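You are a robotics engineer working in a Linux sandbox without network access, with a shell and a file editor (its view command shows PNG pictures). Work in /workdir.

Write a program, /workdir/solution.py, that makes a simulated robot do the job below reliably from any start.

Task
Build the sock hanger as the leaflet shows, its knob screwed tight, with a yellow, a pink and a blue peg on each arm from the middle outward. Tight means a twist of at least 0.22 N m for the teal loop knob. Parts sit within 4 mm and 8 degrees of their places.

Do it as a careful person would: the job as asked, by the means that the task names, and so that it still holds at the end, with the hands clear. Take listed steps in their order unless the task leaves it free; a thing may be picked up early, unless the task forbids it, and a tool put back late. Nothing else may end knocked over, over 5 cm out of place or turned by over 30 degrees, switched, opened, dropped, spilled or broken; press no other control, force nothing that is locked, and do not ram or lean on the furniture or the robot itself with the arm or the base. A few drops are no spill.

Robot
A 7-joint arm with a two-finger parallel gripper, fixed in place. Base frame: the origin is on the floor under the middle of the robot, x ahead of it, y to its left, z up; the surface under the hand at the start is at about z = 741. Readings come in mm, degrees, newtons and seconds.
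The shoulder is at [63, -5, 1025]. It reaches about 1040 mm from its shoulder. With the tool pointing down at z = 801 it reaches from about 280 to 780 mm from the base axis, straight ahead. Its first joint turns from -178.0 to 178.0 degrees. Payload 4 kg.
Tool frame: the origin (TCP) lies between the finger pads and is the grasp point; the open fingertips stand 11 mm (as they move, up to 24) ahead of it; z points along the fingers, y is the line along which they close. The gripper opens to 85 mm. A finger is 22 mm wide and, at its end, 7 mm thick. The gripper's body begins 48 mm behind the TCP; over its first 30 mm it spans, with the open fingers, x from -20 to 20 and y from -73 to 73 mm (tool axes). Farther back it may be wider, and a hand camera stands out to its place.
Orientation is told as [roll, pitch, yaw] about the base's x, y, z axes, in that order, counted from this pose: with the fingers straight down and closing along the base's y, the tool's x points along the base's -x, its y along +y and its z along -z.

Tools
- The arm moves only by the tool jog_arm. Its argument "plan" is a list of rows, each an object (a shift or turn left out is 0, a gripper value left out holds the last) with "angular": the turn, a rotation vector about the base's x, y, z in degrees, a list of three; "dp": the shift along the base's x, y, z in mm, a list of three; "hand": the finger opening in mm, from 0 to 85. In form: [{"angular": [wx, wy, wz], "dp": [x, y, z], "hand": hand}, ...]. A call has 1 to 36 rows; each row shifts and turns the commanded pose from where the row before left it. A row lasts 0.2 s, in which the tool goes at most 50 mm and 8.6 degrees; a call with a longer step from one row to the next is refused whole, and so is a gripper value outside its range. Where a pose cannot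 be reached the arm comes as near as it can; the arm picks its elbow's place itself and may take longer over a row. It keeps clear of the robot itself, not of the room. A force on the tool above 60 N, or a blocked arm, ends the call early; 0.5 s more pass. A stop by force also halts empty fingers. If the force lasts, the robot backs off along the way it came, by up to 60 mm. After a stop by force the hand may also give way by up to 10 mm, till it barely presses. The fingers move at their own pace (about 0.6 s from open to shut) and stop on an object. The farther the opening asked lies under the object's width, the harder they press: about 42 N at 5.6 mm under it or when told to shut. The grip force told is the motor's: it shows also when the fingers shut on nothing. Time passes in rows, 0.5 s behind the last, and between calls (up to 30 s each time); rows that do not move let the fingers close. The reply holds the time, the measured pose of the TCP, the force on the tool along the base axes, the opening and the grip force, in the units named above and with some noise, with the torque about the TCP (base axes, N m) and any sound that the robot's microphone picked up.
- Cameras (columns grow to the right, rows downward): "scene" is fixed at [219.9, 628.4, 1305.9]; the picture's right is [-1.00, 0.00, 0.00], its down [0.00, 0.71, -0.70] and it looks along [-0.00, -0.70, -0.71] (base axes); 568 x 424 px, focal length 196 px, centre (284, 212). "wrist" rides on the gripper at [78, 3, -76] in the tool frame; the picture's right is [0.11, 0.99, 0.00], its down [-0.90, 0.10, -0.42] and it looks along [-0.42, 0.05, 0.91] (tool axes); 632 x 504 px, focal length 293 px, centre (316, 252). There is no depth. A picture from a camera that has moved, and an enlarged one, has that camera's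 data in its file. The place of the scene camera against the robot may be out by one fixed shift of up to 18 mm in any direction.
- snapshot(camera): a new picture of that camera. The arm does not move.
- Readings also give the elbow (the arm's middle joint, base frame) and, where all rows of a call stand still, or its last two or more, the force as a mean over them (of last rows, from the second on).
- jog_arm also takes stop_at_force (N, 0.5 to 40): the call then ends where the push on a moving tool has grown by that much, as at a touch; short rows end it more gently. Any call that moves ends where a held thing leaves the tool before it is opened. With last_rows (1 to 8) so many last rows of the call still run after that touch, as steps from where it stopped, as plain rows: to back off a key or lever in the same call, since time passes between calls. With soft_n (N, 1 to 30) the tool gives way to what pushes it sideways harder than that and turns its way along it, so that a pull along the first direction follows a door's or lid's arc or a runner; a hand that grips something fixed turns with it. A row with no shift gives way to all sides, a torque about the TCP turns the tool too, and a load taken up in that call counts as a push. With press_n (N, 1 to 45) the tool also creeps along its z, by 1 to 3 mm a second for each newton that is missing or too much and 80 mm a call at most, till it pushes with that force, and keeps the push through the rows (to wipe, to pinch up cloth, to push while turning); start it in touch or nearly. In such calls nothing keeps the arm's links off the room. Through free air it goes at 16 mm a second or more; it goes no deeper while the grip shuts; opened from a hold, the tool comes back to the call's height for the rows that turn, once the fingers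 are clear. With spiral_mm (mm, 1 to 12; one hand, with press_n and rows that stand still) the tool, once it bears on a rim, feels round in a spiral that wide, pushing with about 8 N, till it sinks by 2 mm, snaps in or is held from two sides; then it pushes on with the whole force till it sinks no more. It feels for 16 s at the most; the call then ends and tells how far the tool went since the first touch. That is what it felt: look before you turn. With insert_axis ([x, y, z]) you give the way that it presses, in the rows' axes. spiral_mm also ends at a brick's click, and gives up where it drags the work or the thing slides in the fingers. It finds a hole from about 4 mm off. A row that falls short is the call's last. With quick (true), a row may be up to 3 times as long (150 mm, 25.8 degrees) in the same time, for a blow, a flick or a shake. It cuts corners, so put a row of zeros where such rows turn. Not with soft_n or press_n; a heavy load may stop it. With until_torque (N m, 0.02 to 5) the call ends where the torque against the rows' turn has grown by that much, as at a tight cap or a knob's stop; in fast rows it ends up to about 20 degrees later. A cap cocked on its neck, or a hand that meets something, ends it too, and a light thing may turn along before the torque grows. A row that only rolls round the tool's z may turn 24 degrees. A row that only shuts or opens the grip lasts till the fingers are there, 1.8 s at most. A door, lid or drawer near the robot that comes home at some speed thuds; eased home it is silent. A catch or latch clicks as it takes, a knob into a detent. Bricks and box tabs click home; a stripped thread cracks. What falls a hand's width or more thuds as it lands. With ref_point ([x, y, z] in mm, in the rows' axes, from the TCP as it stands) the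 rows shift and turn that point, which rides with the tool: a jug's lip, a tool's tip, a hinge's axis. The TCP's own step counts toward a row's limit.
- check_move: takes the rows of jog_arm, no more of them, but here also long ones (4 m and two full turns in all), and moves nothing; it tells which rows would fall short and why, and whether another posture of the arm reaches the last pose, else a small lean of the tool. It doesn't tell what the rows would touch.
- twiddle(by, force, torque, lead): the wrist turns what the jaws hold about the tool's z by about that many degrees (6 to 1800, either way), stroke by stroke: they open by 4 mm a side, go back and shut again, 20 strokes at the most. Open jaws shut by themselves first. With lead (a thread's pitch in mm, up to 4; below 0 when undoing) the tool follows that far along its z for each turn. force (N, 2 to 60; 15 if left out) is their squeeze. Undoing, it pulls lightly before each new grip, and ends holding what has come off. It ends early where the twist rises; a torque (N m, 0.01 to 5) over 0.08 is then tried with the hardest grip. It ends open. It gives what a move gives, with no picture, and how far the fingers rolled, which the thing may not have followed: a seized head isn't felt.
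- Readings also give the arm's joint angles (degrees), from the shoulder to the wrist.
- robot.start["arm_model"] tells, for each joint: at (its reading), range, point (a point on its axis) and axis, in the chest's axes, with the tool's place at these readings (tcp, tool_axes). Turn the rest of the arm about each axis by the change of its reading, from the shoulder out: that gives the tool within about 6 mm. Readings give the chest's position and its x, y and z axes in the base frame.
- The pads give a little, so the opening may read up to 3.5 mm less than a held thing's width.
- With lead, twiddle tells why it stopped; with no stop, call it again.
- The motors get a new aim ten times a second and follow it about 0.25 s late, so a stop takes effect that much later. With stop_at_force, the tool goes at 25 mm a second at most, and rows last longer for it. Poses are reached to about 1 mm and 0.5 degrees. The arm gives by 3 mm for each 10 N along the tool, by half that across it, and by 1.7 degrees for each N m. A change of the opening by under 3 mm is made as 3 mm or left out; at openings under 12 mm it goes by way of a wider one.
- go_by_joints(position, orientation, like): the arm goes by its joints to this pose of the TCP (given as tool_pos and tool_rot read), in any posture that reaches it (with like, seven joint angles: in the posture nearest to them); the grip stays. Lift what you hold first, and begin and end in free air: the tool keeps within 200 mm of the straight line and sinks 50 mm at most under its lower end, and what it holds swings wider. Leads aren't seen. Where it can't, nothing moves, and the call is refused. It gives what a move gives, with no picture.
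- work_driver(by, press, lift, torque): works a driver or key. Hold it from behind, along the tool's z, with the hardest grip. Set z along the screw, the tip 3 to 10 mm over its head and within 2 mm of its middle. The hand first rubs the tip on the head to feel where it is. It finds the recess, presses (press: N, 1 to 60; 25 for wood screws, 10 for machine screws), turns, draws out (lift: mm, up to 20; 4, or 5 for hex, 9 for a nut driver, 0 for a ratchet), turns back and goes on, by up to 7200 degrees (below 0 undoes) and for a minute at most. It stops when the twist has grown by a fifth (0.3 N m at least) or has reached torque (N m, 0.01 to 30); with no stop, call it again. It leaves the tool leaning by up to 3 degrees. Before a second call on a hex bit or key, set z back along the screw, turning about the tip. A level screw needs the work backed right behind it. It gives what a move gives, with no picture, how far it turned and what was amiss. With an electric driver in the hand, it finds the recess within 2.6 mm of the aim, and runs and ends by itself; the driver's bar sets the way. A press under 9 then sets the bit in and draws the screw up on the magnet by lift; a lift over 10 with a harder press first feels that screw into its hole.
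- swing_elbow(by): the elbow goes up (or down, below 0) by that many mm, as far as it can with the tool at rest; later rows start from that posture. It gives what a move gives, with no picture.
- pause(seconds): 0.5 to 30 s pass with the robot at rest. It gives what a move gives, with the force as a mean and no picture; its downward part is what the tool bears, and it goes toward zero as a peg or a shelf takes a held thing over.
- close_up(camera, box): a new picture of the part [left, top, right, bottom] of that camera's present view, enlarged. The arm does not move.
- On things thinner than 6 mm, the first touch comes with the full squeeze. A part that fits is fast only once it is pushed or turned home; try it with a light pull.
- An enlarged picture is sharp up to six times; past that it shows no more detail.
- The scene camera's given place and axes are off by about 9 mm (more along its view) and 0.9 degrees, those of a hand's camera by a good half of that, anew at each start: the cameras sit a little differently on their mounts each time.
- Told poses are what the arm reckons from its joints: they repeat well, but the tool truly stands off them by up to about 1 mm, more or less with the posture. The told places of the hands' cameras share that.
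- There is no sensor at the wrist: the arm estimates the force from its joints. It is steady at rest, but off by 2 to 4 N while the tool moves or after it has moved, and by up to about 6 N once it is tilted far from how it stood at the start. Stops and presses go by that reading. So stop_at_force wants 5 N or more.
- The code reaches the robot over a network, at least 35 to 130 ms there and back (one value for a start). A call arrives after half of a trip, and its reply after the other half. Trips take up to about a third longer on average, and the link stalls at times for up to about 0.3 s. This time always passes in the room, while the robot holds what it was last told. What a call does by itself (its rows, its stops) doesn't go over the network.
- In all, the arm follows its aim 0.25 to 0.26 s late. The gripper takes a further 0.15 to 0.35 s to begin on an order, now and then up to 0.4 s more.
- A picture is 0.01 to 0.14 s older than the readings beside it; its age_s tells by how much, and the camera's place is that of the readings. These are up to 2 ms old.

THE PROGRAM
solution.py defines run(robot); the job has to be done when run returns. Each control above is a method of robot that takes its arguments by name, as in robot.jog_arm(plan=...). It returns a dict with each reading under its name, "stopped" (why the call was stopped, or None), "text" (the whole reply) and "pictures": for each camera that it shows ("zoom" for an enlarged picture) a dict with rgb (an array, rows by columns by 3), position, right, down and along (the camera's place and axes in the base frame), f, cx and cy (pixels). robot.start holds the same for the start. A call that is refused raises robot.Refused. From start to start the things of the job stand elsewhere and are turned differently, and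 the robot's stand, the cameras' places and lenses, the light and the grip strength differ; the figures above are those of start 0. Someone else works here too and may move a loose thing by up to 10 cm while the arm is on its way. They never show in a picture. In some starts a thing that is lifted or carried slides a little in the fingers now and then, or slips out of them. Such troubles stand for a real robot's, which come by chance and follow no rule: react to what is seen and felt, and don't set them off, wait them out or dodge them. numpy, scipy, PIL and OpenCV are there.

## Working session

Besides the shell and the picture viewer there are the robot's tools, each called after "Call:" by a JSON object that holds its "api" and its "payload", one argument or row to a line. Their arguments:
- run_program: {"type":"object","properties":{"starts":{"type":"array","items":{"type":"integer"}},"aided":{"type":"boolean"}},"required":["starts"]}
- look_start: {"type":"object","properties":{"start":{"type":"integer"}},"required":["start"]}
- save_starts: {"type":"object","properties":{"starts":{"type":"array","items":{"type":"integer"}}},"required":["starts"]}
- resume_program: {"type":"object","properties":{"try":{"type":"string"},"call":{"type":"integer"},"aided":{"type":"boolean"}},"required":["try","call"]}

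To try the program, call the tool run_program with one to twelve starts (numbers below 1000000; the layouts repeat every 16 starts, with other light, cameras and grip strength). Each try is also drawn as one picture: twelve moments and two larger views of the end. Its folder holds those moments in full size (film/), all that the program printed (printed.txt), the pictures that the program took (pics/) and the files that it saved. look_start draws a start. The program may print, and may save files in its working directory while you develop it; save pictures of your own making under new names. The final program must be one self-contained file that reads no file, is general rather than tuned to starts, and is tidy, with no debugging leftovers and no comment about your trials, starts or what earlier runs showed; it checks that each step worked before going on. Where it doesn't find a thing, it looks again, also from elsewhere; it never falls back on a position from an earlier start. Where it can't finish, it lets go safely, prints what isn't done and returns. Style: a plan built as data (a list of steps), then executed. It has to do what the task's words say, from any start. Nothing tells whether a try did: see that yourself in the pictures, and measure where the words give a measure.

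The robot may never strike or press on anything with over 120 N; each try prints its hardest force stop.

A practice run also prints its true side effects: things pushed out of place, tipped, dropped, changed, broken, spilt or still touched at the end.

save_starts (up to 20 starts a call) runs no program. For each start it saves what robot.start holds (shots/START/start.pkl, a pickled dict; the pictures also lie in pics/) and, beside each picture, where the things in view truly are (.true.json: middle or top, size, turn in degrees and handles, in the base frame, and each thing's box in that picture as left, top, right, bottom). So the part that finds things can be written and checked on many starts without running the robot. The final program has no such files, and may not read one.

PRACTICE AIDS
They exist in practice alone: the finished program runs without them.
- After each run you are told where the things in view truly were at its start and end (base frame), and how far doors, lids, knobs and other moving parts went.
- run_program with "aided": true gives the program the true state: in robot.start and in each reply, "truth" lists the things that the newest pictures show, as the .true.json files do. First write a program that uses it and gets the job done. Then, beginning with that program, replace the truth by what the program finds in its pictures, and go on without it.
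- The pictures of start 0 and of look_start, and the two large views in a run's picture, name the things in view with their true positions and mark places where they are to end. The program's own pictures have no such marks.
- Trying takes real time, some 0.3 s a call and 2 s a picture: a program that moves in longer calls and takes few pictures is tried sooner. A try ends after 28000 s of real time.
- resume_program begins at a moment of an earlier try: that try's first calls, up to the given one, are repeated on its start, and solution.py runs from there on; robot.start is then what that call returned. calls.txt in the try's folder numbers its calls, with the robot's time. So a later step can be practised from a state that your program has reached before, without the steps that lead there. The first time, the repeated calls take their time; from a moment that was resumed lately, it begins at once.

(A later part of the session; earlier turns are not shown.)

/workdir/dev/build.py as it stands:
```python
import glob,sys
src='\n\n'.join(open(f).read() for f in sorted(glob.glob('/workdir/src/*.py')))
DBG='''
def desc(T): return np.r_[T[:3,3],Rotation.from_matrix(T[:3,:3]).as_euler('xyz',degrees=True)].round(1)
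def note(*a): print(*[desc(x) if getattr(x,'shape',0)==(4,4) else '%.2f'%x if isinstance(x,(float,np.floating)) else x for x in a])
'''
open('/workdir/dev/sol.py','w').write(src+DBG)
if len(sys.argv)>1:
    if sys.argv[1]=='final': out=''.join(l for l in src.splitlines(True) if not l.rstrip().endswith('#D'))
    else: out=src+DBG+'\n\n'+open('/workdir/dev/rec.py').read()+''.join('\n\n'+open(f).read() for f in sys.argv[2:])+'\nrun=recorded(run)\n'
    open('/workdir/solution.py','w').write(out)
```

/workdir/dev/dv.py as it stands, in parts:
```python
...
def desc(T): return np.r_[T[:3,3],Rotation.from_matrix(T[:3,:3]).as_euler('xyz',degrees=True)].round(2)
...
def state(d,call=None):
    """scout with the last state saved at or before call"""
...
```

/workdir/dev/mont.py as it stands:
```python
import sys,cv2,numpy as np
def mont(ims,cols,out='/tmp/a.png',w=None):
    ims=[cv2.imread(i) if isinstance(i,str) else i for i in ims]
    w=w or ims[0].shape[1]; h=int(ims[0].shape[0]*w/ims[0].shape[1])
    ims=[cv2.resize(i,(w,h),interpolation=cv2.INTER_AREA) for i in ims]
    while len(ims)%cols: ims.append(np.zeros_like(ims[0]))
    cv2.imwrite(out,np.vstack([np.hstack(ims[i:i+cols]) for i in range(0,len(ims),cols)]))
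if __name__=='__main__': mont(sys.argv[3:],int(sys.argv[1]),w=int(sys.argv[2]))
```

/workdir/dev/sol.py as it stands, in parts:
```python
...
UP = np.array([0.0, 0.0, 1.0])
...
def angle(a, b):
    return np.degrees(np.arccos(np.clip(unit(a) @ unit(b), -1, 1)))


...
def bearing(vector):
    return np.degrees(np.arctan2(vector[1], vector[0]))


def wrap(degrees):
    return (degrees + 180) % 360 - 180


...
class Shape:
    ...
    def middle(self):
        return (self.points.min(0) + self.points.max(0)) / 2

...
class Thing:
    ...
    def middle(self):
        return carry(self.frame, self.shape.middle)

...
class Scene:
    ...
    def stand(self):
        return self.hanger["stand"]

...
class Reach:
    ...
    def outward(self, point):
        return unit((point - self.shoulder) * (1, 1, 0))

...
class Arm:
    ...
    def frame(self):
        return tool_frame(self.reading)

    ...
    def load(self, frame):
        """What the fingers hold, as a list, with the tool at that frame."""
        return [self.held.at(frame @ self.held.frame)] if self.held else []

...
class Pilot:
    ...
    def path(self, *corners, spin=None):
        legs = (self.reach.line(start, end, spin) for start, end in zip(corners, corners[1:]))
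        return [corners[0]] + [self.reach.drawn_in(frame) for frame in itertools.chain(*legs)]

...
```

```bash
cd /workdir && cat dev/rec.py; cat dev/dv.py; cat dev/pics.py; cat dev/x_res.py; cat dev/ed.py
```

```text
def recorded(run):
    import pickle,traceback,time,builtins
    class Rec:
        def __init__(s,robot): s._r=robot; s.start=robot.start; s.Refused=robot.Refused; s.log=[('start',{},s._strip(robot.start))]; s.truth=robot.start.get('truth')
        def _strip(s,r):
            r=dict(r); r['pictures']={k:{kk:vv for kk,vv in v.items() if kk!='rgb'} for k,v in r.get('pictures',{}).items()}; return r
        def __getattr__(s,name):
            def call(**kw):
                try: r=getattr(s._r,name)(**kw)
                except s.Refused as e:
                    s.log.append((name,kw,{'refused':str(e),'pictures':{}})); raise
                s.log.append((name,kw,s._strip(r)))
                if r.get('truth'): s.truth=r['truth']
                if len(s.log)%50==0: pickle.dump(s.log,open('log.pkl','wb'))
                return r
            return call
    def wrapped(robot):
        rec=Rec(robot); out=open('out.txt','w')
        def pr(*a,**k): builtins.print('[%d]'%(len(rec.log)-1),*a,file=out,flush=True)
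        globals()['print']=pr; globals()['REC']=rec
        np.set_printoptions(linewidth=200,suppress=True,precision=2)
        try: run(rec)
        except Exception: pr('CRASH',traceback.format_exc()); builtins.print('CRASH')
        finally: pickle.dump(rec.log,open('log.pkl','wb'))
    return wrapped

def save_state(scout,tag=''):
    import pickle
    arm,scene,pilot=scout.arm,scout.scene,scout.pilot
    pickle.dump((arm.fix,arm.balance,scene.scale,scene.table,[[(k,t.kind,t.frame) for k,t in d] for d in (scene.fixtures.items(),enumerate(scene.loose),scene.hanger.items())],arm.held and (arm.held.kind,arm.held.frame)),open('state%d.pkl'%(len(REC.log)-1),'wb')); note('SAVED',tag)
def restore(robot,d,call):
    import pickle
    d='/workdir/runs/'+d; first=pickle.load(open(d+'/log.pkl','rb'))[0][2]
    r=robot.pause(seconds=.5); robot.start={**first,**r,'arm_model':first['arm_model']}; robot.log[0]=('start',{},robot.start)
    arm=Arm(robot); sc=Scene(); pilot=Pilot(arm,sc); scout=Scout(pilot)
    arm.fix,arm.balance,s,sc.table,(fx,lo,bu),held=pickle.load(open(d+'/state%d.pkl'%call,'rb')); sc.scale=s; sc.kinds=kinds_of(s)
    def mk(k,f): return Thing(k,stand_shape(s) if k=='stand' else foot_shape(s) if k=='foot' else leaflet_shape() if k=='leaflet' else sc.kinds[k].shape,f)
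    sc.fixtures={n:mk(k,f) for n,k,f in fx}; sc.loose=[mk(k,f) for n,k,f in lo]; sc.hanger={n:mk(k,f) for n,k,f in bu}
    arm.held=held and mk(*held)
    return scout
def builder(robot,d,call):
    scout=restore(robot,d,call); b=Builder.__new__(Builder); b.scout=scout; b.arm,b.scene,b.pilot=scout.arm,scout.scene,scout.pilot; b.handler=Handler(scout); b.planner=b.handler.planner; b.clamped='knob' in b.scene.hanger
    return b
def truth(*names):
    for t in REC.truth or ():
        if any(n in t['name'] for n in names): note('   TRUTH',{k:v for k,v in t.items() if k not in('box','boxes')})
import sys,pickle,glob,json,os
sys.path.insert(0,'/workdir/dev')
os.system('python3 /workdir/dev/build.py')
import sol
from sol import *
from mont import mont
np.set_printoptions(linewidth=200,suppress=True,precision=2)
def draw(view,things,others=(),col=(0,0,255)):
    im=np.clip(view.rgb[:,:,::-1],0,255).astype(np.uint8).copy()
    for t in things:
        eye=carry(inverse(t.frame),view.eye); per=view.focus/np.linalg.norm(eye-t.shape.middle)
        p,a,o=contour(t.shape,eye,max(.5,5/per)); P=carry(t.frame,p); k=view.shows(P,others)
        for u,kk in zip(view.project(P),k):
            if abs(u).max()<3000: cv2.circle(im,(int(u[0]*16),int(u[1]*16)),14,col if kk else (255,128,0),-1,cv2.LINE_AA,4)
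        u=view.project(t.middle)
        if abs(u).max()<3000: cv2.putText(im,'%.2f'%t.quality,(int(u[0]),int(u[1])),0,.5,(255,255,255),1)
    return im
def desc(T): return np.r_[T[:3,3],Rotation.from_matrix(T[:3,:3]).as_euler('xyz',degrees=True)].round(2)
def toolof(r): return pose(Rotation.from_euler('xyz',r['tool_rot'],degrees=True).as_matrix()@np.diag([-1.,1,-1]),r['tool_pos'])
from scipy.spatial import cKDTree
def fit_dims(names,cases,rounds=4,reach=1.0,verbose=True):
    """cases: (make(), frame, views)"""
    x0=np.array([getattr(sol,n) for n in names],float); x=x0.copy(); frames=[c[1] for c in cases]
    def setp(x):
        for n,v in zip(names,x): setattr(sol,n,float(v))
    for it in range(rounds):
        setp(x); H=np.eye(len(x))/4; g=(x-x0)/4; allr=[]
        for ci,(make,_,views) in enumerate(cases):
            t=fit(Thing('x',make(),frames[ci]),views,reach=1.5); frames[ci]=t.frame
            obs=[]
            for v in views:
                e=find_edges(t,v,reach if it<rounds-1 else reach/2); C=carry(inverse(v.frame)@t.frame,e.points); C=C-e.planes*(C*e.planes).sum(1)[:,None]; k=e.weights>.5; obs.append(C[k]/C[k,2:])
            def res(shape,m):
                out=[]
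                for k,(v,o) in enumerate(zip(views,obs)):
                    F=shift(*(m[3+3*k:6+3*k] if k else (0,0,0)))@t.frame@nudge(m); M=inverse(v.frame)@F
                    p,a,_=contour(shape,inverse(M)[:3,3],.25); C=carry(M,p); A=a@M[:3,:3].T
                    j=cKDTree(C[:,:2]/C[:,2:]).query(o[:,:2])[1]; out.append(((o*C[j,2:]-C[j])*A[j]).sum(1))
                return np.concatenate(out)
            n=3+3*len(views); sh=make(); r=res(sh,np.zeros(n)); allr.append(r)
            Jp=np.array([(res(sh,.02*np.eye(n)[i])-r)/.02 for i in range(n)]).T; Jx=[]
            for i in range(len(x)):
                setp(x+.02*np.eye(len(x))[i]); Jx.append((res(make(),np.zeros(n))-r)/.02)
            setp(x); Jx=np.array(Jx).T
            tol=[.5,.3,.15,.1,.1,.1,.1][it]
            w=(1/(1+(r/tol)**2)**2/.2**2)*(abs(Jx).max(1)<3)*(abs(Jp).max(1)<4)
            Hp=Jp.T@(Jp*w[:,None])+np.diag(np.r_[np.full(6,.01),np.full(n-6,1/.09)]); B=Jx.T@(Jp*w[:,None])
            H+=Jx.T@(Jx*w[:,None])-B@np.linalg.solve(Hp,B.T); g+=Jx.T@(r*w)-B@np.linalg.solve(Hp,Jp.T@(r*w))
        x=x-np.linalg.solve(H,g)
    setp(x); sd=np.sqrt(np.diag(np.linalg.inv(H)))
    print(', '.join('%s=%.2f(%.2f)'%a for a in zip(names,x,sd)),'| med',np.median(abs(np.concatenate(allr))).round(3))
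    return [fit(Thing('x',c[0](),f),c[2],reach=1) for c,f in zip(cases,frames)]
class Log:
    def __init__(s,d):
        if isinstance(d,int): d=glob.glob('/workdir/runs/%03d_*'%d)[0]
        s.d=d; s.L=pickle.load(open(d+'/log.pkl','rb')); s.files={}
        fs=sorted(glob.glob(d+'/pics/*.png'),key=lambda f:int(os.path.basename(f).split('_')[0]))
        fs=[f for f in fs if not os.path.basename(f).startswith('000_')]
        s.pics=[i for i,(n,kw,r) in enumerate(s.L) if i and r['pictures']]
        s.files=dict(zip(s.pics,fs[-len(s.pics):] if len(fs)-len(s.pics) in (1,2) else fs))
    def pic(s,i):
        p=dict(list(s.L[i][2]['pictures'].values())[0]); p['rgb']=cv2.imread(s.files[i])[:,:,::-1].copy(); return p
    def reading(s,i):
        while 'tool_pos' not in s.L[i][2]: i-=1
        return s.L[i][2]
    def view(s,i,fix=np.eye(4),bal=(1,1,1)):
        v=View(s.pic(i),fix,bal); r=s.reading(i); v.tool=toolof(r); v.blockers=[Thing('fingers',finger_shape(round(r['opening'])),v.tool)]; return v
def surveys():
    cal=pickle.load(open('/workdir/dev/cal.pkl','rb'))
    for d,(fix,hub,scale) in cal.items():
        L=Log(d); vs=[L.view(i,fix) for i in L.pics[7:13]]
        w=colours_at(carry(hub,scale*np.vstack([circle(35,1.5),circle(35,-146),circle(55,-146)])),vs+[L.view(i,fix) for i in L.pics[1:4]],[Thing('s',stand_shape(scale),hub)]); L.nw=(w.max(1)<248).sum(); w=np.median(w[w.max(1)<248],0); bal=w.mean()/w
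        L.V=[L.view(i,fix,bal) for i in L.pics[:15]]; L.hub=hub; L.scale=scale; L.table=hub[2,3]-HUB_HEIGHT*scale; L.T=L.L[0][2]['truth']; L.n=int(d.split('start')[1]); L.white=w
        yield L
class End(BaseException): pass
class Replay:
    class Refused(Exception): pass
    def __init__(s,d,stop=None): s.log=Log(d); s.i=0; s.start=s.log.L[0][2]; s.stop=stop or len(s.log.L)-1
    def __getattr__(s,name):
        def call(**kw):
            s.i+=1
            if s.i>s.stop or s.log.L[s.i][0]!=name: raise End(s.i)
            r=dict(s.log.L[s.i][2])
            if 'refused' in r: raise s.Refused(r['refused'])
            if r['pictures']: r['pictures']={list(r['pictures'])[0]:s.log.pic(s.i)}
            return r
        return call
def hsv(c): return cv2.cvtColor(np.float32(c).reshape(1,-1,3),cv2.COLOR_RGB2HSV)[0]*[1,100,1]
def state(d,call=None):
    """scout with the last state saved at or before call"""
    d=d if '/' in d else '/workdir/runs/'+d
    ns=sorted(int(os.path.basename(f)[5:-4]) for f in glob.glob(d+'/state[0-9]*.pkl')); n=max(k for k in ns if call is None or k<=call)
    R=Replay(d); R.i=0
    while R.log.L[R.i+1][0]!='snapshot': R.i+=1
    arm=Arm(R); sc=Scene(); L=R.log; arm.reading=L.reading(call or n)
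    arm.fix,arm.balance,s,sc.table,(fx,lo,bu),held=pickle.load(open(d+'/state%d.pkl'%n,'rb')); sc.scale=s; sc.kinds=kinds_of(s)
    def mk(k,f): return Thing(k,stand_shape(s) if k=='stand' else foot_shape(s) if k=='foot' else leaflet_shape() if k=='leaflet' else sc.kinds[k].shape,f)
    sc.fixtures={n:mk(k,f) for n,k,f in fx}; sc.loose=[mk(k,f) for n,k,f in lo]; sc.hanger={n:mk(k,f) for n,k,f in bu}; arm.held=held and mk(*held)
    S=Scout(Pilot(arm,sc)); S.L=L; S.v=lambda i:L.view(i,arm.fix,arm.balance); return S
def zoomed(view,things,others=(),reach=None,size=560,margin=12):
    """crop round things, with model contour and found edges"""
    p=view.project(np.vstack([t.points for t in things])); p=np.clip(p,0,view.size); a=p.min(0)-margin; n=(np.ptp(p,axis=0)+2*margin).max(); k=size/n
    im=cv2.warpAffine(np.clip(view.rgb[:,:,::-1],0,255).astype(np.uint8),np.float32([[k,0,-a[0]*k],[0,k,-a[1]*k]]),(size,size),flags=cv2.INTER_CUBIC)
    for t in things:
        e=find_edges(t,view,reach or 1,[o for o in (*others,*things) if o is not t]); P=carry(t.frame,e.points); m=e.misses(inverse(view.frame)@t.frame)
        Q=P-(e.planes@view.frame[:3,:3].T)*m[:,None]
        for u,q,w in zip((view.project(P)-a)*k,(view.project(Q)-a)*k,e.weights):
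            cv2.circle(im,(int(u[0]*16),int(u[1]*16)),18,(0,0,255),-1,cv2.LINE_AA,4)
            if reach and w>.3: cv2.circle(im,(int(q[0]*16),int(q[1]*16)),18,(0,255,0) if w>.8 else (255,0,0),-1,cv2.LINE_AA,4)
    cv2.putText(im,' '.join('%.2f'%t.quality for t in things[:4]),(5,20),0,.6,(0,255,255),2)
    return im
from dv import *
L=Log('/workdir/runs/'+sys.argv[1]); ims=[]
for a in sys.argv[4:]:
    i=min(L.pics,key=lambda k:abs(k-int(a))); im=cv2.imread(L.files[i]); cv2.putText(im,str(i),(5,25),0,.8,(0,255,255),2); ims.append(im)
mont(ims,int(sys.argv[2]),'/tmp/m.png',int(sys.argv[3]))
RES=('013_start0',225,4)
def run(robot):
    scout=restore(robot,*RES[:2]); b=Builder.__new__(Builder); b.scout=scout; b.arm,b.scene,b.pilot=scout.arm,scout.scene,scout.pilot; b.handler=Handler(scout); b.planner=b.handler.planner
    for t in b.scene.things():
        u,_,v=np.linalg.svd(t.frame[:3,:3]); t.frame[:3,:3]=u@v
    for step in PLAN[RES[2]:]: b.perform(step)
    b.stand_clear()
def sub(p,a,b,n=1):
    import glob
    p=glob.glob('/workdir/src/%s*'%p)[0] if isinstance(p,int) else p
    s=open(p).read(); assert a in s,(p,a); open(p,'w').write(s.replace(a,b) if n==0 else s.replace(a,b,n))
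def between(p,a,b,new):
    import glob
    p=glob.glob('/workdir/src/%s*'%p)[0] if isinstance(p,int) else p
    s=open(p).read(); i=s.index(a); j=s.index(b,i) if b else len(s); open(p,'w').write(s[:i]+new+s[j:])
```

```bash
cd /workdir && for s in 2 3 5 7 8 9 10 11 12 13 14 15; do echo "=== $s"; grep -a -E "Trying|Stopped|STOPOVER|Looking|built|not clear|Traceback|Error" runs/019_start$s/out.txt | cut -c1-200; done
```

```text
=== 2
[127] Trying again to set the four arms into the hub, as the arm 1 is not in its place.
[149] Trying again to set the four arms into the hub, as the arm is no longer where it was.
[193] Trying again to set the four arms into the hub, as the arm slipped out of the fingers.
[219] Trying again to set the four arms into the hub, as the part is out of the hand's reach.
[239] STOPOVER [ 583.3  646.   792.6   90.6   -7.3 -111.7]
[306] Trying again to set the four arms into the hub, as the part is out of the hand's reach.
[317] Trying again to set the four arms into the hub, as the part is out of the hand's reach.
[327] Trying again to set the four arms into the hub, as the part is out of the hand's reach.
[337] Trying again to set the four arms into the hub, as the part is out of the hand's reach.
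[347] Trying again to set the four arms into the hub, as the part is out of the hand's reach.
[357] Stopped, as the part is out of the hand's reach. Not done: set the four arms into the hub; lay the cover on the arms; set the knob on the stud; screw the knob tight; hang a yellow peg in each in
=== 3
[225] Trying again to set the knob on the stud, as the knob does not go in.
[708] The hanger is built.
=== 5
[191] Trying again to set the knob on the stud, as the part is out of the hand's reach.
[201] Trying again to set the knob on the stud, as the part is out of the hand's reach.
[211] Trying again to set the knob on the stud, as the part is out of the hand's reach.
[221] Trying again to set the knob on the stud, as the part is out of the hand's reach.
[231] Trying again to set the knob on the stud, as the part is out of the hand's reach.
[244] Stopped, as the part is out of the hand's reach. Not done: set the knob on the stud; screw the knob tight; hang a yellow peg in each inner slot; hang a pink peg in each middle slot; hang a blue 
=== 7
[72] Trying again to set the four arms into the hub, as the stand is not in sight.
[198] Trying again to set the four arms into the hub, as the arm does not get where it is sent.
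[199] Trying again to set the four arms into the hub, as the arm does not get where it is sent.
[332] Trying again to set the four arms into the hub, as the arm is no longer where it was.
[395] Trying again to set the four arms into the hub, as the arm is no longer where it was.
[480] Trying again to set the four arms into the hub, as the part is out of the hand's reach.
[490] Trying again to set the four arms into the hub, as the part is out of the hand's reach.
[500] Trying again to set the four arms into the hub, as the part is out of the hand's reach.
[510] Trying again to set the four arms into the hub, as the part is out of the hand's reach.
[530] Trying again to set the four arms into the hub, as the part is out of the hand's reach.
[553] Stopped, as the part is out of the hand's reach. Not done: set the four arms into the hub; lay the cover on the arms; set the knob on the stud; screw the knob tight; hang a yellow peg in each in
=== 8
[80] Trying again to set the four arms into the hub, as the arm is no longer where it was.
[191] Trying again to set the four arms into the hub, as the arm does not go in.
[732] The hanger is built.
=== 9
[678] The hanger is built.
=== 10
[95] Trying again to set the four arms into the hub, as the arm slipped out of the fingers.
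[181] Trying again to set the four arms into the hub, as the arm sits askew in the fingers.
[188] Trying again to set the four arms into the hub, as the arm sits askew in the fingers.
[269] Trying again to set the knob on the stud, as the part is out of the hand's reach.
[282] Trying again to set the knob on the stud, as the part is out of the hand's reach.
[292] Trying again to set the knob on the stud, as the part is out of the hand's reach.
[302] Trying again to set the knob on the stud, as the part is out of the hand's reach.
[312] Trying again to set the knob on the stud, as the part is out of the hand's reach.
[322] Stopped, as the part is out of the hand's reach. Not done: set the knob on the stud; screw the knob tight; hang a yellow peg in each inner slot; hang a pink peg in each middle slot; hang a blue 
=== 11
[187] Trying again to set the knob on the stud, as the part is out of the hand's reach.
[197] Trying again to set the knob on the stud, as the part is out of the hand's reach.
[210] Trying again to set the knob on the stud, as the part is out of the hand's reach.
[223] Trying again to set the knob on the stud, as the part is out of the hand's reach.
[240] Trying again to set the knob on the stud, as the part is out of the hand's reach.
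[257] Stopped, as the part is out of the hand's reach. Not done: set the knob on the stud; screw the knob tight; hang a yellow peg in each inner slot; hang a pink peg in each middle slot; hang a blue 
=== 12
[205] Trying again to set the knob on the stud, as the part is out of the hand's reach.
[215] Trying again to set the knob on the stud, as the part is out of the hand's reach.
[225] Trying again to set the knob on the stud, as the part is out of the hand's reach.
[235] Trying again to set the knob on the stud, as the part is out of the hand's reach.
[245] Trying again to set the knob on the stud, as the part is out of the hand's reach.
[255] Stopped, as the part is out of the hand's reach. Not done: set the knob on the stud; screw the knob tight; hang a yellow peg in each inner slot; hang a pink peg in each middle slot; hang a blue 
=== 13
[403] Trying again to hang a yellow peg in each inner slot, as the yellow peg on arm 4 is not in its place.
[428] Trying again to hang a yellow peg in each inner slot, as the part is out of the hand's reach.
[438] Trying again to hang a yellow peg in each inner slot, as the part is out of the hand's reach.
[451] Trying again to hang a yellow peg in each inner slot, as the part is out of the hand's reach.
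[461] Trying again to hang a yellow peg in each inner slot, as the part is out of the hand's reach.
[474] Stopped, as the part is out of the hand's reach. Not done: hang a yellow peg in each inner slot; hang a pink peg in each middle slot; hang a blue peg in each outer slot; check the whole hanger.
=== 14
[77] Trying again to set the four arms into the hub, as the arm is no longer where it was.
[133] Trying again to set the four arms into the hub, as the arm 4 is not in its place.
[191] Trying again to set the four arms into the hub, as the arm 4 is not in its place.
[257] Trying again to set the four arms into the hub, as the part is out of the hand's reach.
[270] Trying again to set the four arms into the hub, as the part is out of the hand's reach.
[283] Trying again to set the four arms into the hub, as the part is out of the hand's reach.
[293] Trying again to set the four arms into the hub, as the part is out of the hand's reach.
[303] Trying again to set the four arms into the hub, as the part is out of the hand's reach.
[313] Stopped, as the part is out of the hand's reach. Not done: set the four arms into the hub; lay the cover on the arms; set the knob on the stud; screw the knob tight; hang a yellow peg in each in
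=== 15
[787] Trying again to hang a blue peg in each outer slot, as the blue peg on arm 1 is not in its place.
[801] Trying again to hang a blue peg in each outer slot, as the part is out of the hand's reach.
[811] Trying again to hang a blue peg in each outer slot, as the part is out of the hand's reach.
[821] Trying again to hang a blue peg in each outer slot, as the part is out of the hand's reach.
[831] Trying again to hang a blue peg in each outer slot, as the part is out of the hand's reach.
[845] Stopped, as the part is out of the hand's reach. Not done: hang a blue peg in each outer slot; check the whole hanger.
```

```bash
cd /workdir && cat > dev/t30.py <<'E'
from dv import *
import glob
for s in range(16):
    ds=glob.glob('/workdir/runs/019_start%d'%s) or glob.glob('/workdir/runs/016_start%d'%s)
    d=ds[0]
    ns=sorted(int(os.path.basename(f)[5:-4]) for f in glob.glob(d+'/state[0-9]*.pkl'))
    S=state(d,ns[0]); sc=S.scene; R=S.arm.reach
    print('== start',s,'scale',round(sc.scale,3),'stand',sc.stand.frame[:3,3].round(),'r',np.hypot(*(sc.stand.middle-R.shoulder)[:2]).round(),'tray',desc(sc.fixtures['tray'].frame)[[0,1,5]],'rack',desc(sc.fixtures['rack'].frame)[[0,1,5]],'leaf',desc(sc.fixtures['leaflet'].frame)[[0,1,5]])
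    for t in sc.loose:
        if t.kind in('knob',):
            o=R.outward(t.middle); ax=t.frame[:3,2]
            print('   ',t.kind,t.middle.round(),'r',np.hypot(*(t.middle-R.shoulder)[:2]).round(),'h',(t.middle[2]-sc.table).round(),'axis elev',(90-angle(ax,UP)).round(),'axis vs outward',wrap(bearing(ax)-bearing(o)).round(),'loop normal z',t.frame[2,1].round(2))
E
python3 dev/t30.py
```

```text
== start 0 scale 1.0 stand [478. 186. 900.] r 458.0 tray [558.38 482.12 -12.9 ] rack [492.54 -93.66 -16.93] leaf [712.31 301.8  -11.96]
    knob [637. 413. 773.] r 709.0 h 33.0 axis elev 89.0 axis vs outward 138.0 loop normal z 0.02
== start 1 scale 1.036 stand [523.  89. 912.] r 472.0 tray [576.57 482.58  -3.29] rack [ 595.96 -173.78  -11.23] leaf [810.62  85.76   8.78]
    knob [647. 432. 774.] r 729.0 h 27.0 axis elev 1.0 axis vs outward -107.0 loop normal z 0.03
== start 2 scale 0.968 stand [591. 280. 896.] r 601.0 tray [597.81 635.92  -4.34] rack [ 521.47  -49.24 -177.36] leaf [776.19 325.7  -15.04]
    knob [701. 460. 764.] r 789.0 h 23.0 axis elev 86.0 axis vs outward 117.0 loop normal z -0.03
== start 3 scale 0.985 stand [572. 194. 904.] r 547.0 tray [516.64 545.71  15.24] rack [518.02 -64.93 -12.58] leaf [794.73 349.   -12.74]
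    knob [611. 480. 772.] r 731.0 h 25.0 axis elev 2.0 axis vs outward 150.0 loop normal z -0.04
== start 4 scale 1.006 stand [627. 326. 910.] r 654.0 tray [627.84 557.87  -5.48] rack [615.29 -15.12 173.64] leaf [884.96 347.43 -16.31]
    knob [729. 495. 781.] r 832.0 h 32.0 axis elev 89.0 axis vs outward 128.0 loop normal z 0.02
== start 5 scale 0.984 stand [585. 210. 907.] r 565.0 tray [573.37 504.68  -6.46] rack [ 594.67 -113.66  174.55] leaf [829.71 151.35 -10.  ]
    knob [653. 434. 774.] r 735.0 h 24.0 axis elev 1.0 axis vs outward 18.0 loop normal z -0.0
== start 6 scale 0.987 stand [379. 140. 888.] r 348.0 tray [407.04 535.6   13.22] rack [ 470.51  -65.16 -155.21] leaf [692.47 298.97  -8.19]
    knob [502. 465. 755.] r 641.0 h 25.0 axis elev 3.0 axis vs outward 82.0 loop normal z -0.05
== start 7 scale 0.993 stand [439. 231. 898.] r 444.0 tray [457.13 466.87   7.55] rack [508.37 -62.12   7.28] leaf [696.47 290.96  -5.93]
    knob [573. 390. 764.] r 645.0 h 25.0 axis elev 2.0 axis vs outward 78.0 loop normal z -0.05
== start 8 scale 1.032 stand [514. 283. 914.] r 535.0 tray [566.19 573.2   -8.5 ] rack [477.45 -58.65  -1.94] leaf [725.94 162.77  -7.01]
    knob [667. 511. 782.] r 794.0 h 33.0 axis elev 88.0 axis vs outward 151.0 loop normal z -0.04
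== start 9 scale 1.001 stand [545. 179. 892.] r 517.0 tray [572.27 489.44 -16.14] rack [ 642.88  -46.8  -163.77] leaf [870.52 145.84  -8.08]
    knob [660. 410. 764.] r 727.0 h 32.0 axis elev 88.0 axis vs outward 96.0 loop normal z 0.03
== start 10 scale 0.959 stand [611. 243. 894.] r 602.0 tray [581.67 519.82  -4.39] rack [ 575.2   -73.71 -179.65] leaf [767.5  164.51  -3.38]
    knob [666. 441. 765.] r 749.0 h 24.0 axis elev 1.0 axis vs outward -5.0 loop normal z -0.01
== start 11 scale 1.037 stand [462. 345. 905.] r 530.0 tray [569.42 625.6   11.4 ] rack [534.14  13.21 161.67] leaf [759.29 477.23  -9.86]
    knob [675. 559. 766.] r 831.0 h 26.0 axis elev 0.0 axis vs outward -28.0 loop normal z 0.04
== start 12 scale 0.982 stand [698. 151. 903.] r 656.0 tray [670.4  410.51   3.42] rack [ 602.02 -139.72  172.98] leaf [843.63  29.89  -2.51]
    knob [670. 259. 764.] r 662.0 h 18.0 axis elev 1.0 axis vs outward -70.0 loop normal z 0.61
== start 13 scale 0.977 stand [618. 323. 905.] r 644.0 tray [555.64 614.13   6.92] rack [647.69  66.06   9.42] leaf [798.19 251.97   3.98]
    knob [668. 579. 781.] r 840.0 h 32.0 axis elev 90.0 axis vs outward -13.0 loop normal z -0.0
== start 14 scale 0.975 stand [488. 358. 896.] r 558.0 tray [509.68 620.43  -3.98] rack [ 529.4     0.67 -172.26] leaf [738.83 305.25  13.16]
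    knob [588. 572. 772.] r 779.0 h 32.0 axis elev 89.0 axis vs outward 154.0 loop normal z 0.01
== start 15 scale 1.014 stand [637. 308. 901.] r 654.0 tray [591.14 583.81  -3.43] rack [641.46 -25.14 170.23] leaf [791.38 401.89   6.73]
    knob [681. 517. 771.] r 807.0 h 32.0 axis elev 90.0 axis vs outward 98.0 loop normal z -0.0
```

```bash
cd /workdir && cat runs/019_start2/out.txt | cut -c1-210 | sed -n 1,110p; grep -n "def note" -A12 dev/*.py | head -30
```

```text
[23]   by joints [52.8, 16.7, 0.8, 85.2, 34.3, 62.0, -126.9] [  52.35   16.74    0.     85.25   34.69   62.21 -127.36] None
[37] rack [ 521.5  -49.2  751.2    0.    -0.  -177.4] 0.44 12
[43] stock arm [495.9 614.9 777.    1.5   0.1   0.7] 1.00
[43] stock arm [485.6 651.  777.   -0.1   0.1   7.2] 0.97
[43] stock arm [438.8 582.6 764.4   2.5  -9.4 -23.4] 0.96
[51] stock arm [492.1 723.2 776.4  -0.2   0.   -4.3] 0.95
[51] stock cover [695.9 675.1 759.   -0.1  -1.1   2.6] 0.99
[51] stock knob [701.8 459.4 742.8  -1.5  -3.6  -5.5] 0.96
[51] scale 96.82 table 741.70 fix [ 1.5 -1.3  1.6 -0.1  0.1 -0. ]
[51] SAVED arm
[51] take arm [438.8 582.6 764.8   2.5  -9.4 -23.4] grip [ 45.    0.   20.6 180.    0.  180. ] 24.30 0.00 7
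[55]   hanger [ 0.2  0.4  0.  -0.   0.  -0.4] 0.98
[57]   seen [-0.4  0.3 -1.1  0.9 -0.2 -0.1] 0.94
[62]   shut 23.90 [-0.1 -0.4  0.2 -0.2  0.1  0.1] [ 1.29 -1.51  0.41]
[63]   lifted 23.90 [ 0.89 -2.11  0.24] None
[66]   hanger [-0.1  0.2 -0.   0.  -0.  -0. ] 0.95
[68]   held [ 0.3  0.4 -0.2  0.1 -0.2 -0. ] 0.96 23.90
[68]   host [-0.2 -0.2 -0.  -0.  -0.  -0. ] 1.00
[70]   held [ 0.  -0.  -0.1 -0.  -0.1  0. ] 0.94 23.90
[70]   host [ 0.1  0.2 -0.  -0.  -0.  -0. ] 1.00
[72]   at 23.37 [-0.4 -0.6 24.1 -0.3 -0.   0.2] [ 0.06  0.58 -0.09] False None
[73]   at 19.37 [ 0.4  0.6 19.1  0.1  0.1 -0.3] [0.68 2.09 0.08] False None
[74]   at 14.37 [-0.1  0.3 13.2  0.2 -0.6  0.2] [-0.88 -0.1  -2.03] False None
[75]   at 1 [ 0.3  0.1  2.1 -0.2  0.6 -0.2] [-2.35 -1.47 -1.12] False None
[78]   sighting arm 2 [ 0.7  0.  -0.5 -0.1  2.   0. ] 0.99
[78] SAVED arm
[78] take arm [495.9 614.9 777.4   1.5   0.1   0.7] grip [ 39.9  -4.5  22.6 169.1  23.6 175.6] 24.30 1.28 7
[83]   seen [-0.3 -0.1 -0.5 -1.7  0.   0. ] 0.99
[88]   shut 25.60 [ 0.2  0.5  0.3  0.4 -0.3 -0.2] [-0.39 -3.15 -0.32]
[89]   lifted 25.60 [-0.09 -1.43 -1.49] None
[93]   hanger [ 0.7  0.1 -0.  -0.   0.  -0.1] 0.99
[95]   held [ 0.7 -0.9 -0.8 -0.1 -0.3 -0.1] 0.99 25.60
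[95]   host [-0.3  0.2 -0.  -0.   0.  -0.3] 0.99
[97]   held [ 0.1  0.  -0.1 -0.  -0.  -0. ] 0.99 25.60
[97]   host [-0.1  0.1  0.   0.   0.  -0. ] 0.99
[99]   at 23.37 [ 0.3 -0.3 22.7  0.2 -0.2  0.1] [-2.19  0.84  1.72] False None
[100]   at 19.37 [ 0.2  0.1 20.   0.1 -0.1  0.1] [-1.49  2.18  1.4 ] False None
[101]   at 14.37 [ 2.  -0.2 16.2 -0.4  0.  -0.1] [2.48 3.97 4.45] False None
[102]   creep stop (np.float64(8.805528291673642), np.float64(0.86276867450337)) [4.41 3.39 3.81] [-0.2  0.1 -1.5] [-0.2, 0.1, -1.5]
[103]   creep stop (np.float64(8.253501470305375), np.float64(0.6679316313074067)) [4.41 3.39 3.81] [ 2.3 -0.9  0.1] [2.3, -0.9, 0.1]
[103]   at 1 [ 3.5 -0.6  8.3 -0.6 -0.3  0.1] [ 0.37 -0.32  0.74] True None
[105]   held [ 0.5 -2.5 11.4  1.3 13.   3.1] 0.66 24.40
[105]   host [-0.1  0.  -0.  -0.   0.  -0. ] 0.99
[107]   held [ 0.9  0.2  0.8 -0.3  0.3 -0.2] 0.73 24.40
[107]   host [ 0.5  0.1 -0.   0.   0.  -0.5] 0.97
[109]   at 23.37 [ 0.3 -0.1 22.9  0.1  0.   0.3] [ 0.66 -0.51 -1.31] False None
[110]   at 19.37 [ 0.9 -0.4 21.4 -0.1 -0.1 -0.1] [ 2.05 -0.66  1.4 ] False None
[111]   at 14.37 [ 1.8 -0.3 19.2 -0.3 -0.2 -0.1] [2.01 2.1  5.65] False None
[112]   at 1 [ 0.2  1.8 -1.3  0.3  0.2  0.1] [1.83 4.58 5.68] False None
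[115]   sighting arm 1 [ 0.  -0.1  0.3 -0.1  0.4  0. ] 0.00
[118]   hanger [-0.2 -0.2 -0.  -0.   0.   0.7] 0.58
[122]   hanger sought [-0.1 -0.9  0.   0.   0.   0.8] 0.68
[127]   sighting arm 1 [-0.2 -0.7  0.2  0.1  0.5  1.1] 0.00
[127] Trying again to set the four arms into the hub, as the arm 1 is not in its place.
[130]   hanger [-0.2  0.4  0.   0.   0.   0.2] 0.97
[135]   by joints [60.3, 6.9, 2.7, 89.3, 33.7, 69.4, -67.9] [ 58.42   7.11   0.    89.25  34.37  69.9  -68.71] None
[137]   sighting arm 1 [ 0.   0.1  0.  -0.3  0.2  0.4] 0.00
[137]   sighting arm 3 [ 0.  -0.4  0.4  0.   0.3  0.3] 0.00
[137]   sighting arm 4 [ 0.1  0.7  0.3 -0.4  0.1 -0.4] 0.00
[144] stock arm [ 658.7  450.6  754.2   91.5   -8.  -111.5] 0.92
[144] SAVED arm
[144] take arm [485.6 651.  777.1  -0.1   0.1   7.2] grip [ 52.8   0.   22.7 180.   35.  180. ] 24.30 0.85 10
[149]   seen [-1.1  0.3  1.   0.2  0.9 -0.2] 0.00
[149] Trying again to set the four arms into the hub, as the arm is no longer where it was.
[152]   hanger [-0.  0.  0. -0.  0. -0.] 0.00
[156]   hanger sought [ 0.5 -0.1  0.   0.   0.  -0. ] 0.99
[161]   by joints [57.4, 7.3, -0.7, 88.8, 34.1, 70.1, -68.2] [ 58.37   7.15   0.    89.21  34.36  69.89 -68.69] None
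[163]   sighting arm 1 [ 0.1 -0.2  0.1 -0.3  0.2  0.6] 0.00
[163]   sighting arm 3 [ 0.1 -0.4  0.5  0.   0.3  0.3] 0.00
[163]   sighting arm 4 [ 0.2  0.4  0.4 -0.2  0.2 -0.4] 0.00
[170]   by joints [23.4, 48.4, 1.6, 41.5, -51.1, 87.4, 64.7] [ 22.93  48.35   0.    41.56 -49.92  86.87  64.12] None
[181] stock arm [ 533.   513.3  760.9 -179.9   -0.    60.7] 0.77
[181] SAVED arm
[181] take arm [492.1 723.4 776.9  -0.3  -0.   -4.3] grip [ 52.8  -7.9  21.4 158.4  33.1 167.8] 24.30 2.65 10
[186]   seen [ 0.2 -0.2 -0.5 -0.1 -0.  -0. ] 0.85
[191]   shut 26.50 [-0.8  0.5 -0.6 -0.3 -0.1 -0.2] [ 0.96 -1.02 -0.76]
[192]   lifted 26.50 [ 0.72 -2.27 -1.87] None
[193] Trying again to set the four arms into the hub, as the arm slipped out of the fingers.
[195]   hanger [0. 0. 0. 0. 0. 0.] 0.00
[198]   by joints [62.7, 5.4, 0.0, 80.1, 33.7, 81.4, -65.9] [ 62.87   5.38   0.    80.11  33.69  81.42 -66.29] None
[202]   hanger sought [ 0.8 -0.3 -0.  -0.  -0.  -0. ] 0.99
[207]   by joints [58.3, 7.1, 0.4, 89.1, 34.0, 69.6, -68.1] [ 58.37   7.16   0.    89.19  34.36  69.88 -68.68] None
[209]   sighting arm 1 [ 0.1  0.6  0.1  0.1  0.  -0.6] 0.00
[209]   sighting arm 3 [ 0.  -0.4  0.4  0.   0.3  0.3] 0.00
[209]   sighting arm 4 [ 0.3  0.5  0.6 -0.1  0.3 -0.6] 0.00
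[216]   by joints [24.1, 55.8, -0.2, 26.4, -49.6, 90.6, 57.2] [ 24.32  55.78   0.    26.27 -49.65  90.66  57.03] None
[219] stock arm [492.3 800.5 753.1 -89.5  -0.1  -6.1] 0.93
[219] SAVED arm
[219] Trying again to set the four arms into the hub, as the part is out of the hand's reach.
[222]   hanger [-2.   0.5 -0.   0.   0.   0.1] 0.25
[227]   by joints [-22.9, 26.4, 0.0, 70.3, -48.4, 96.1, 111.2] [-22.78  26.4    0.    70.38 -48.44  96.02 110.95] None
[229]   hanger sought [ 0.6 -0.3  0.   0.   0.   0. ] 0.99
[236]   by joints [75.1, 58.4, 2.8, 16.7, 41.9, 107.9, -78.0] [ 74.94  58.68   0.    16.39  44.55 108.32 -78.18] None
[239] SAVED arm
[239] STOPOVER [ 583.3  646.   792.6   90.6   -7.3 -111.7]
[239] take arm [ 658.7  452.1  754.4   90.6   -7.3 -111.7] grip [ 37.3  20.4   5.5 -90.    0.  156. ] 11.04 1.50 10
[245]   seen [-0.  -0.2  0.5 -1.4  0.1  0.1] 0.93
[250]   shut 11.10 [ 0.  -0.1 -0.5 -0.1  0.   0.4] [-0.22 -0.43 -1.44]
[251]   lifted 11.10 [ 1.83 -0.4  -0.69] None
[255]   held [ 0.3  0.3 -0.5  0.4 -0.3 -0.8] 0.84 11.10
[257]   held [-0.  -0.1  0.  -0.  -0.  -0.3] 0.87 11.10
[259]   at 1 [ 0.   1.4 -0.1 -0.1 -0.2  0.2] [ 0.17  0.77 -0.32] False None
[265]   by joints [19.7, 57.0, -1.5, 23.9, -48.3, 91.2, 56.2] [ 20.14  56.74   0.    24.43 -49.64  91.11  56.25] None
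[272]   by joints [72.4, 24.8, 0.4, 84.1, 50.1, 44.0, -80.3] [ 72.26  24.92   0.    84.1   50.5   44.18 -80.41] None
[275] stock arm [ 581.2  645.6  766.2  110.9   -0.  -117.1] 0.97
[275] SAVED arm
[275] take arm [ 581.2  645.6  766.4  110.9   -0.  -117.1] grip [ 65.3  20.4   5.5  90.    0.  -24. ] 11.04 1.53 2.50
[280]   by joints [62.1, 30.9, -4.7, 61.8, 24.8, 64.8, 175.7] [ 64.79  30.74   0.    62.11  22.13  64.08 176.9 ] None
[283]   seen [ 0.5 -0.3  0.3  0.3 -0.   1.1] 1.00
[288]   shut 11.10 [-0.4  0.7 -0.7  0.1 -0.2  0.1] [ 1.92 -1.27 -0.58]
dev/build.py:5:def note(*a): print(*[desc(x) if getattr(x,'shape',0)==(4,4) else '%.2f'%x if isinstance(x,(float,np.floating)) else x for x in a])
dev/build.py-6-'''
dev/build.py-7-open('/workdir/dev/sol.py','w').write(src+DBG)
dev/build.py-8-if len(sys.argv)>1:
dev/build.py-9-    if sys.argv[1]=='final': out=''.join(l for l in src.splitlines(True) if not l.rstrip().endswith('#D'))
dev/build.py-10-    else: out=src+DBG+'\n\n'+open('/workdir/dev/rec.py').read()+''.join('\n\n'+open(f).read() for f in sys.argv[2:])+'\nrun=recorded(run)\n'
dev/build.py-11-    open('/workdir/solution.py','w').write(out)
--
dev/sol.py:1962:def note(*a): print(*[desc(x) if getattr(x,'shape',0)==(4,4) else '%.2f'%x if isinstance(x,(float,np.floating)) else x for x in a])
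```

View /workdir/runs/019_start2/film.png

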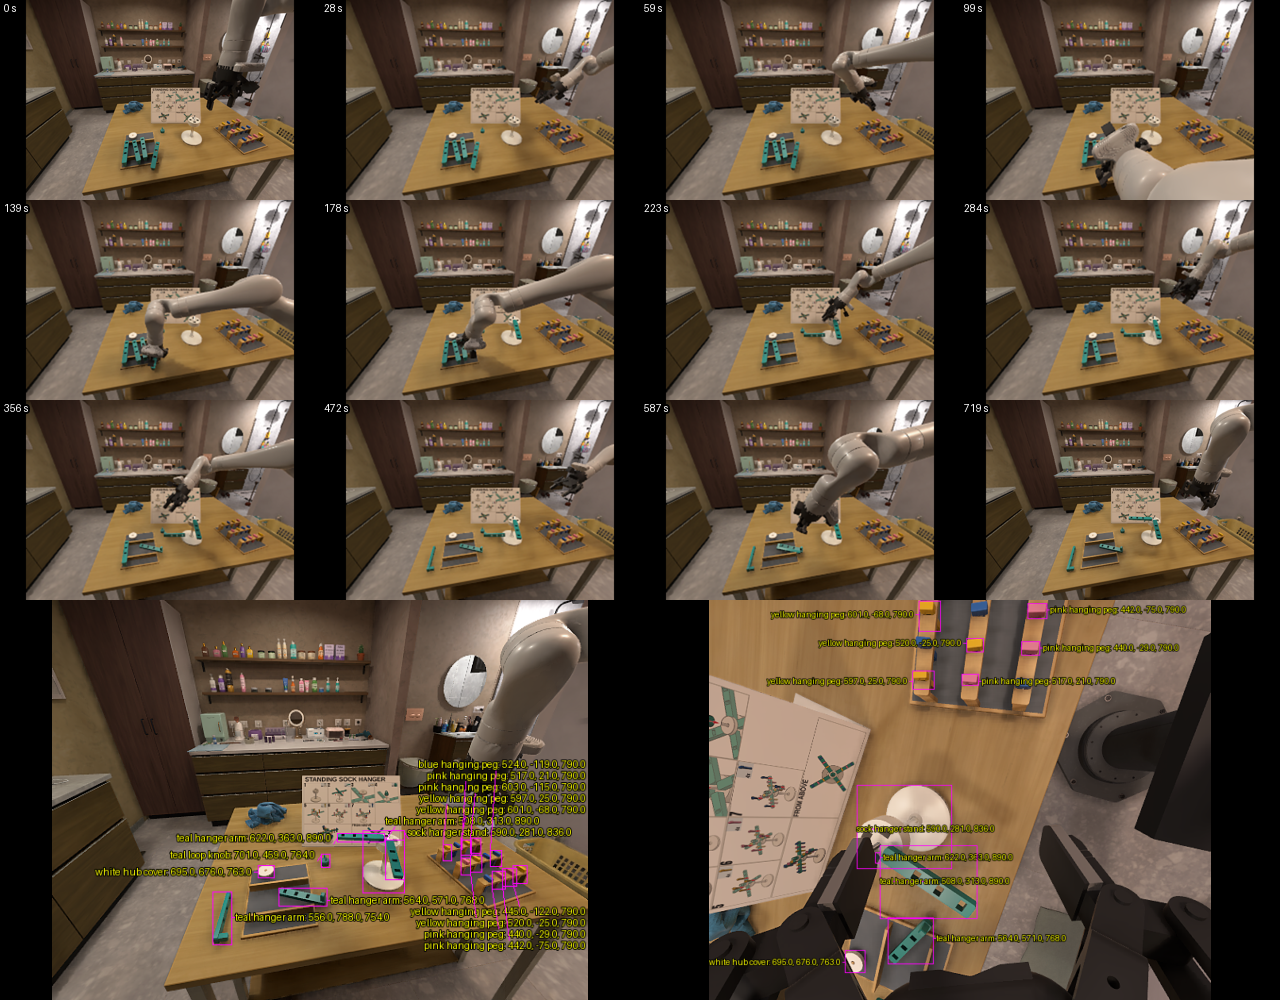

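```bash
cd /workdir && cat > dev/calls.py <<'E'
import sys,pickle,numpy as np
np.set_printoptions(linewidth=220,suppress=True,precision=1)
L=pickle.load(open('/workdir/runs/%s/log.pkl'%sys.argv[1],'rb'))
names=sys.argv[4:]
for i in range(int(sys.argv[2]),min(len(L),int(sys.argv[3])+1)):
    n,kw,r=L[i]
    if 'tool_pos' in r and n!='close_up':
        dp=sum((np.array(x.get('dp',(0,0,0)),float) for x in kw.get('plan',[])),np.zeros(3))
        print(i,n[:4],len(kw.get('plan',[])),dp,{k:v for k,v in kw.items() if k in('stop_at_force',)} or '','->',r['tool_pos'],r['tool_rot'],'F',r.get('mean force',r['ft_force']),'T',r['wrist_torque'],'o',r['opening'],'j',np.round(r['joint angles']).astype(int),r['stopped'] or '',r.get('sound') or '')
    else:
        print(i,n,r.get('refused',''),[(t['name'][:12],t['centre'],t.get('yaw'),t.get('tilt')) for t in r.get('truth') or () if any(x in t['name'] for x in names)])
E
python3 dev/calls.py 019_start2 93 115 arm stand | cut -c1-300; python3 dev/pics.py 019_start2 3 480 83 95 97 105 107 115
```

```text
93 close_up  [('sock hanger ', [590.0, 281.0, 836.0], -66.0, 0), ('teal hanger ', [556.0, 718.0, 772.0], -4.0, 0), ('teal hanger ', [549.0, 660.0, 772.0], 7.0, 0), ('teal hanger ', [624.0, 363.0, 1014.0], 69.0, 0), ('teal hanger ', [508.0, 313.0, 890.0], 159.0, 2)]
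94 jog_ 6 [ -0.4   0.4 -84.2]  -> [616.9, 336.9, 956.4] [10.3, -23.9, 64.4] F [1.21, -1.57, -0.68] T [0.32, 0.24, 0.09] o 25.6 j [  20   43    1   64  -27   65 -123]  
95 close_up  [('sock hanger ', [590.0, 281.0, 836.0], -66.0, 0), ('teal hanger ', [556.0, 718.0, 772.0], -4.0, 0), ('teal hanger ', [549.0, 660.0, 772.0], 7.0, 0), ('teal hanger ', [623.0, 363.0, 929.0], 69.0, 1), ('teal hanger ', [508.0, 313.0, 890.0], 159.0, 2)]
96 jog_ 4 [-0.5 -0.3 -7.7] {'stop_at_force': 7.0} -> [616.9, 337.1, 949.3] [10.3, -23.9, 64.4] F [0.86, -1.54, -0.52] T [0.34, 0.09, 0.14] o 25.6 j [  20   44    1   65  -28   64 -123]  
97 close_up  [('sock hanger ', [590.0, 281.0, 836.0], -66.0, 0), ('teal hanger ', [556.0, 718.0, 772.0], -4.0, 0), ('teal hanger ', [549.0, 660.0, 772.0], 7.0, 0), ('teal hanger ', [623.0, 363.0, 922.0], 69.0, 1), ('teal hanger ', [508.0, 313.0, 890.0], 159.0, 2)]
98 jog_ 3 [-0.6 -0.6 -4.6] {'stop_at_force': 7.0} -> [615.7, 336.5, 945.0] [10.7, -23.3, 64.2] F [1.93, -0.58, -0.64] T [0.16, 0.29, 0.14] o 25.6 j [  20   44    1   65  -27   64 -123]  
99 jog_ 3 [ 0.6  0.  -2.3] {'stop_at_force': 7} -> [616.7, 336.6, 942.2] [10.8, -23.8, 64.2] F [-0.26, 0.26, 1.08] T [-0.18, -0.05, 0.0] o 25.6 j [  20   44    1   65  -28   64 -122]  
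100 jog_ 3 [-0.4 -0.1 -3.5] {'stop_at_force': 7} -> [616.3, 336.7, 939.4] [10.7, -23.7, 64.2] F [0.44, 1.6, 0.76] T [-0.15, 0.09, 0.13] o 25.6 j [  20   44    1   65  -28   63 -122]  
101 jog_ 4 [ 0.  -0.2 -5.7] {'stop_at_force': 7} -> [617.2, 338.4, 935.6] [10.1, -23.6, 64.3] F [4.41, 3.39, 3.81] T [-0.04, 0.24, 0.28] o 25.2 j [  21   44    1   66  -28   62 -122]  
102 jog_ 6 [ -0.9  -1.9 -15.2] {'stop_at_force': 7} -> [618.5, 339.1, 928.5] [9.7, -23.9, 64.5] F [-0.2, 0.1, -1.5] T [0.08, -0.08, -0.03] o 24.4 j [  21   45    1   67  -28   61 -121] stopped in row 4: the force on the tool changed by as much as was asked; the commanded pose now lies on the row's l
103 jog_ 4 [-2.2 -2.6 -8.1] {'stop_at_force': 7} -> [617.9, 339.5, 927.9] [10.0, -24.0, 64.5] F [2.3, -0.9, 0.1] T [0.13, 0.3, 0.1] o 24.4 j [  20   45    1   67  -28   61 -121] stopped in row 3: the force on the tool changed by as much as was asked; the commanded pose now lies on the row's line, as
104 jog_ 5 [-1.6 -3.  23.8]  -> [616.3, 336.2, 951.7] [10.5, -24.0, 64.3] F [0.79, -1.47, -0.72] T [0.18, 0.25, -0.12] o 24.4 j [  20   44    1   65  -28   64 -122]  
105 close_up  [('sock hanger ', [590.0, 281.0, 836.0], -66.0, 0), ('teal hanger ', [556.0, 718.0, 772.0], -4.0, 0), ('teal hanger ', [549.0, 660.0, 772.0], 7.0, 0), ('teal hanger ', [619.0, 360.0, 921.0], 71.0, 16), ('teal hanger ', [508.0, 313.0, 890.0], 159.0, 2)]
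106 jog_ 4 [-2.4 -3.3 -5.9] {'stop_at_force': 7.0} -> [614.0, 333.0, 946.4] [10.8, -36.5, 61.1] F [1.54, -0.76, -1.86] T [0.24, 0.24, 0.13] o 24.4 j [  12   40   -7   81  -40   48 -107]  
107 close_up  [('sock hanger ', [590.0, 281.0, 836.0], -66.0, 0), ('teal hanger ', [556.0, 718.0, 772.0], -4.0, 0), ('teal hanger ', [549.0, 660.0, 772.0], 7.0, 0), ('teal hanger ', [621.0, 362.0, 921.0], 68.0, 8), ('teal hanger ', [508.0, 313.0, 890.0], 159.0, 2)]
108 jog_ 4 [ 0.3 -0.9 -5.2] {'stop_at_force': 7.0} -> [613.6, 332.0, 941.1] [11.5, -36.9, 60.2] F [1.31, -0.46, 0.78] T [-0.12, 0.19, 0.14] o 24.4 j [  11   40   -8   82  -41   47 -106]  
109 jog_ 3 [ 0.7  0.1 -1.9] {'stop_at_force': 7} -> [614.4, 332.4, 938.7] [11.5, -36.9, 60.7] F [1.97, -0.97, -0.53] T [0.08, 0.25, 0.21] o 24.4 j [  11   41   -8   81  -41   47 -106]  
110 jog_ 3 [-0.1 -0.3 -3.5] {'stop_at_force': 7} -> [615.1, 332.8, 937.2] [11.3, -37.0, 60.4] F [3.36, -1.12, 2.18] T [0.11, 0.17, 0.29] o 24.4 j [  11   40   -8   82  -41   46 -106]  
111 jog_ 4 [-0.8 -0.7 -7. ] {'stop_at_force': 7} -> [615.2, 333.6, 935.2] [11.0, -37.2, 60.6] F [3.32, 1.64, 6.43] T [0.0, 0.02, 0.11] o 24.4 j [  11   41   -8   82  -41   46 -105]  
112 jog_ 6 [ -0.9  -1.5 -18.4] {'stop_at_force': 7} -> [612.8, 333.1, 914.4] [11.7, -36.7, 60.4] F [3.14, 4.12, 6.46] T [-0.25, 0.35, 0.33] o 24.4 j [  10   42   -9   83  -42   44 -104]  
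113 jog_ 3 [0. 0. 0.]  -> [612.7, 333.1, 914.3] [11.8, -36.6, 60.2] F [2.18, -0.95, 0.1] T [0.02, 0.28, 0.34] o 34.4 j [  11   42   -8   83  -42   44 -104]  
114 jog_ 6 [ -6.2 -33.4  43.2]  -> [607.7, 296.6, 953.3] [11.8, -36.6, 60.2] F [0.64, 0.18, -1.55] T [0.06, 0.03, -0.14] o 34.4 j [   7   38   -8   84  -41   50 -104]  
115 close_up  [('sock hanger ', [590.0, 281.0, 836.0], -66.0, 0), ('teal hanger ', [556.0, 718.0, 772.0], -4.0, 0), ('teal hanger ', [549.0, 660.0, 772.0], 7.0, 0), ('teal hanger ', [639.0, 390.0, 763.0], -112.0, 90), ('teal hanger ', [508.0, 313.0, 890.0], 159.0, 2)]
```

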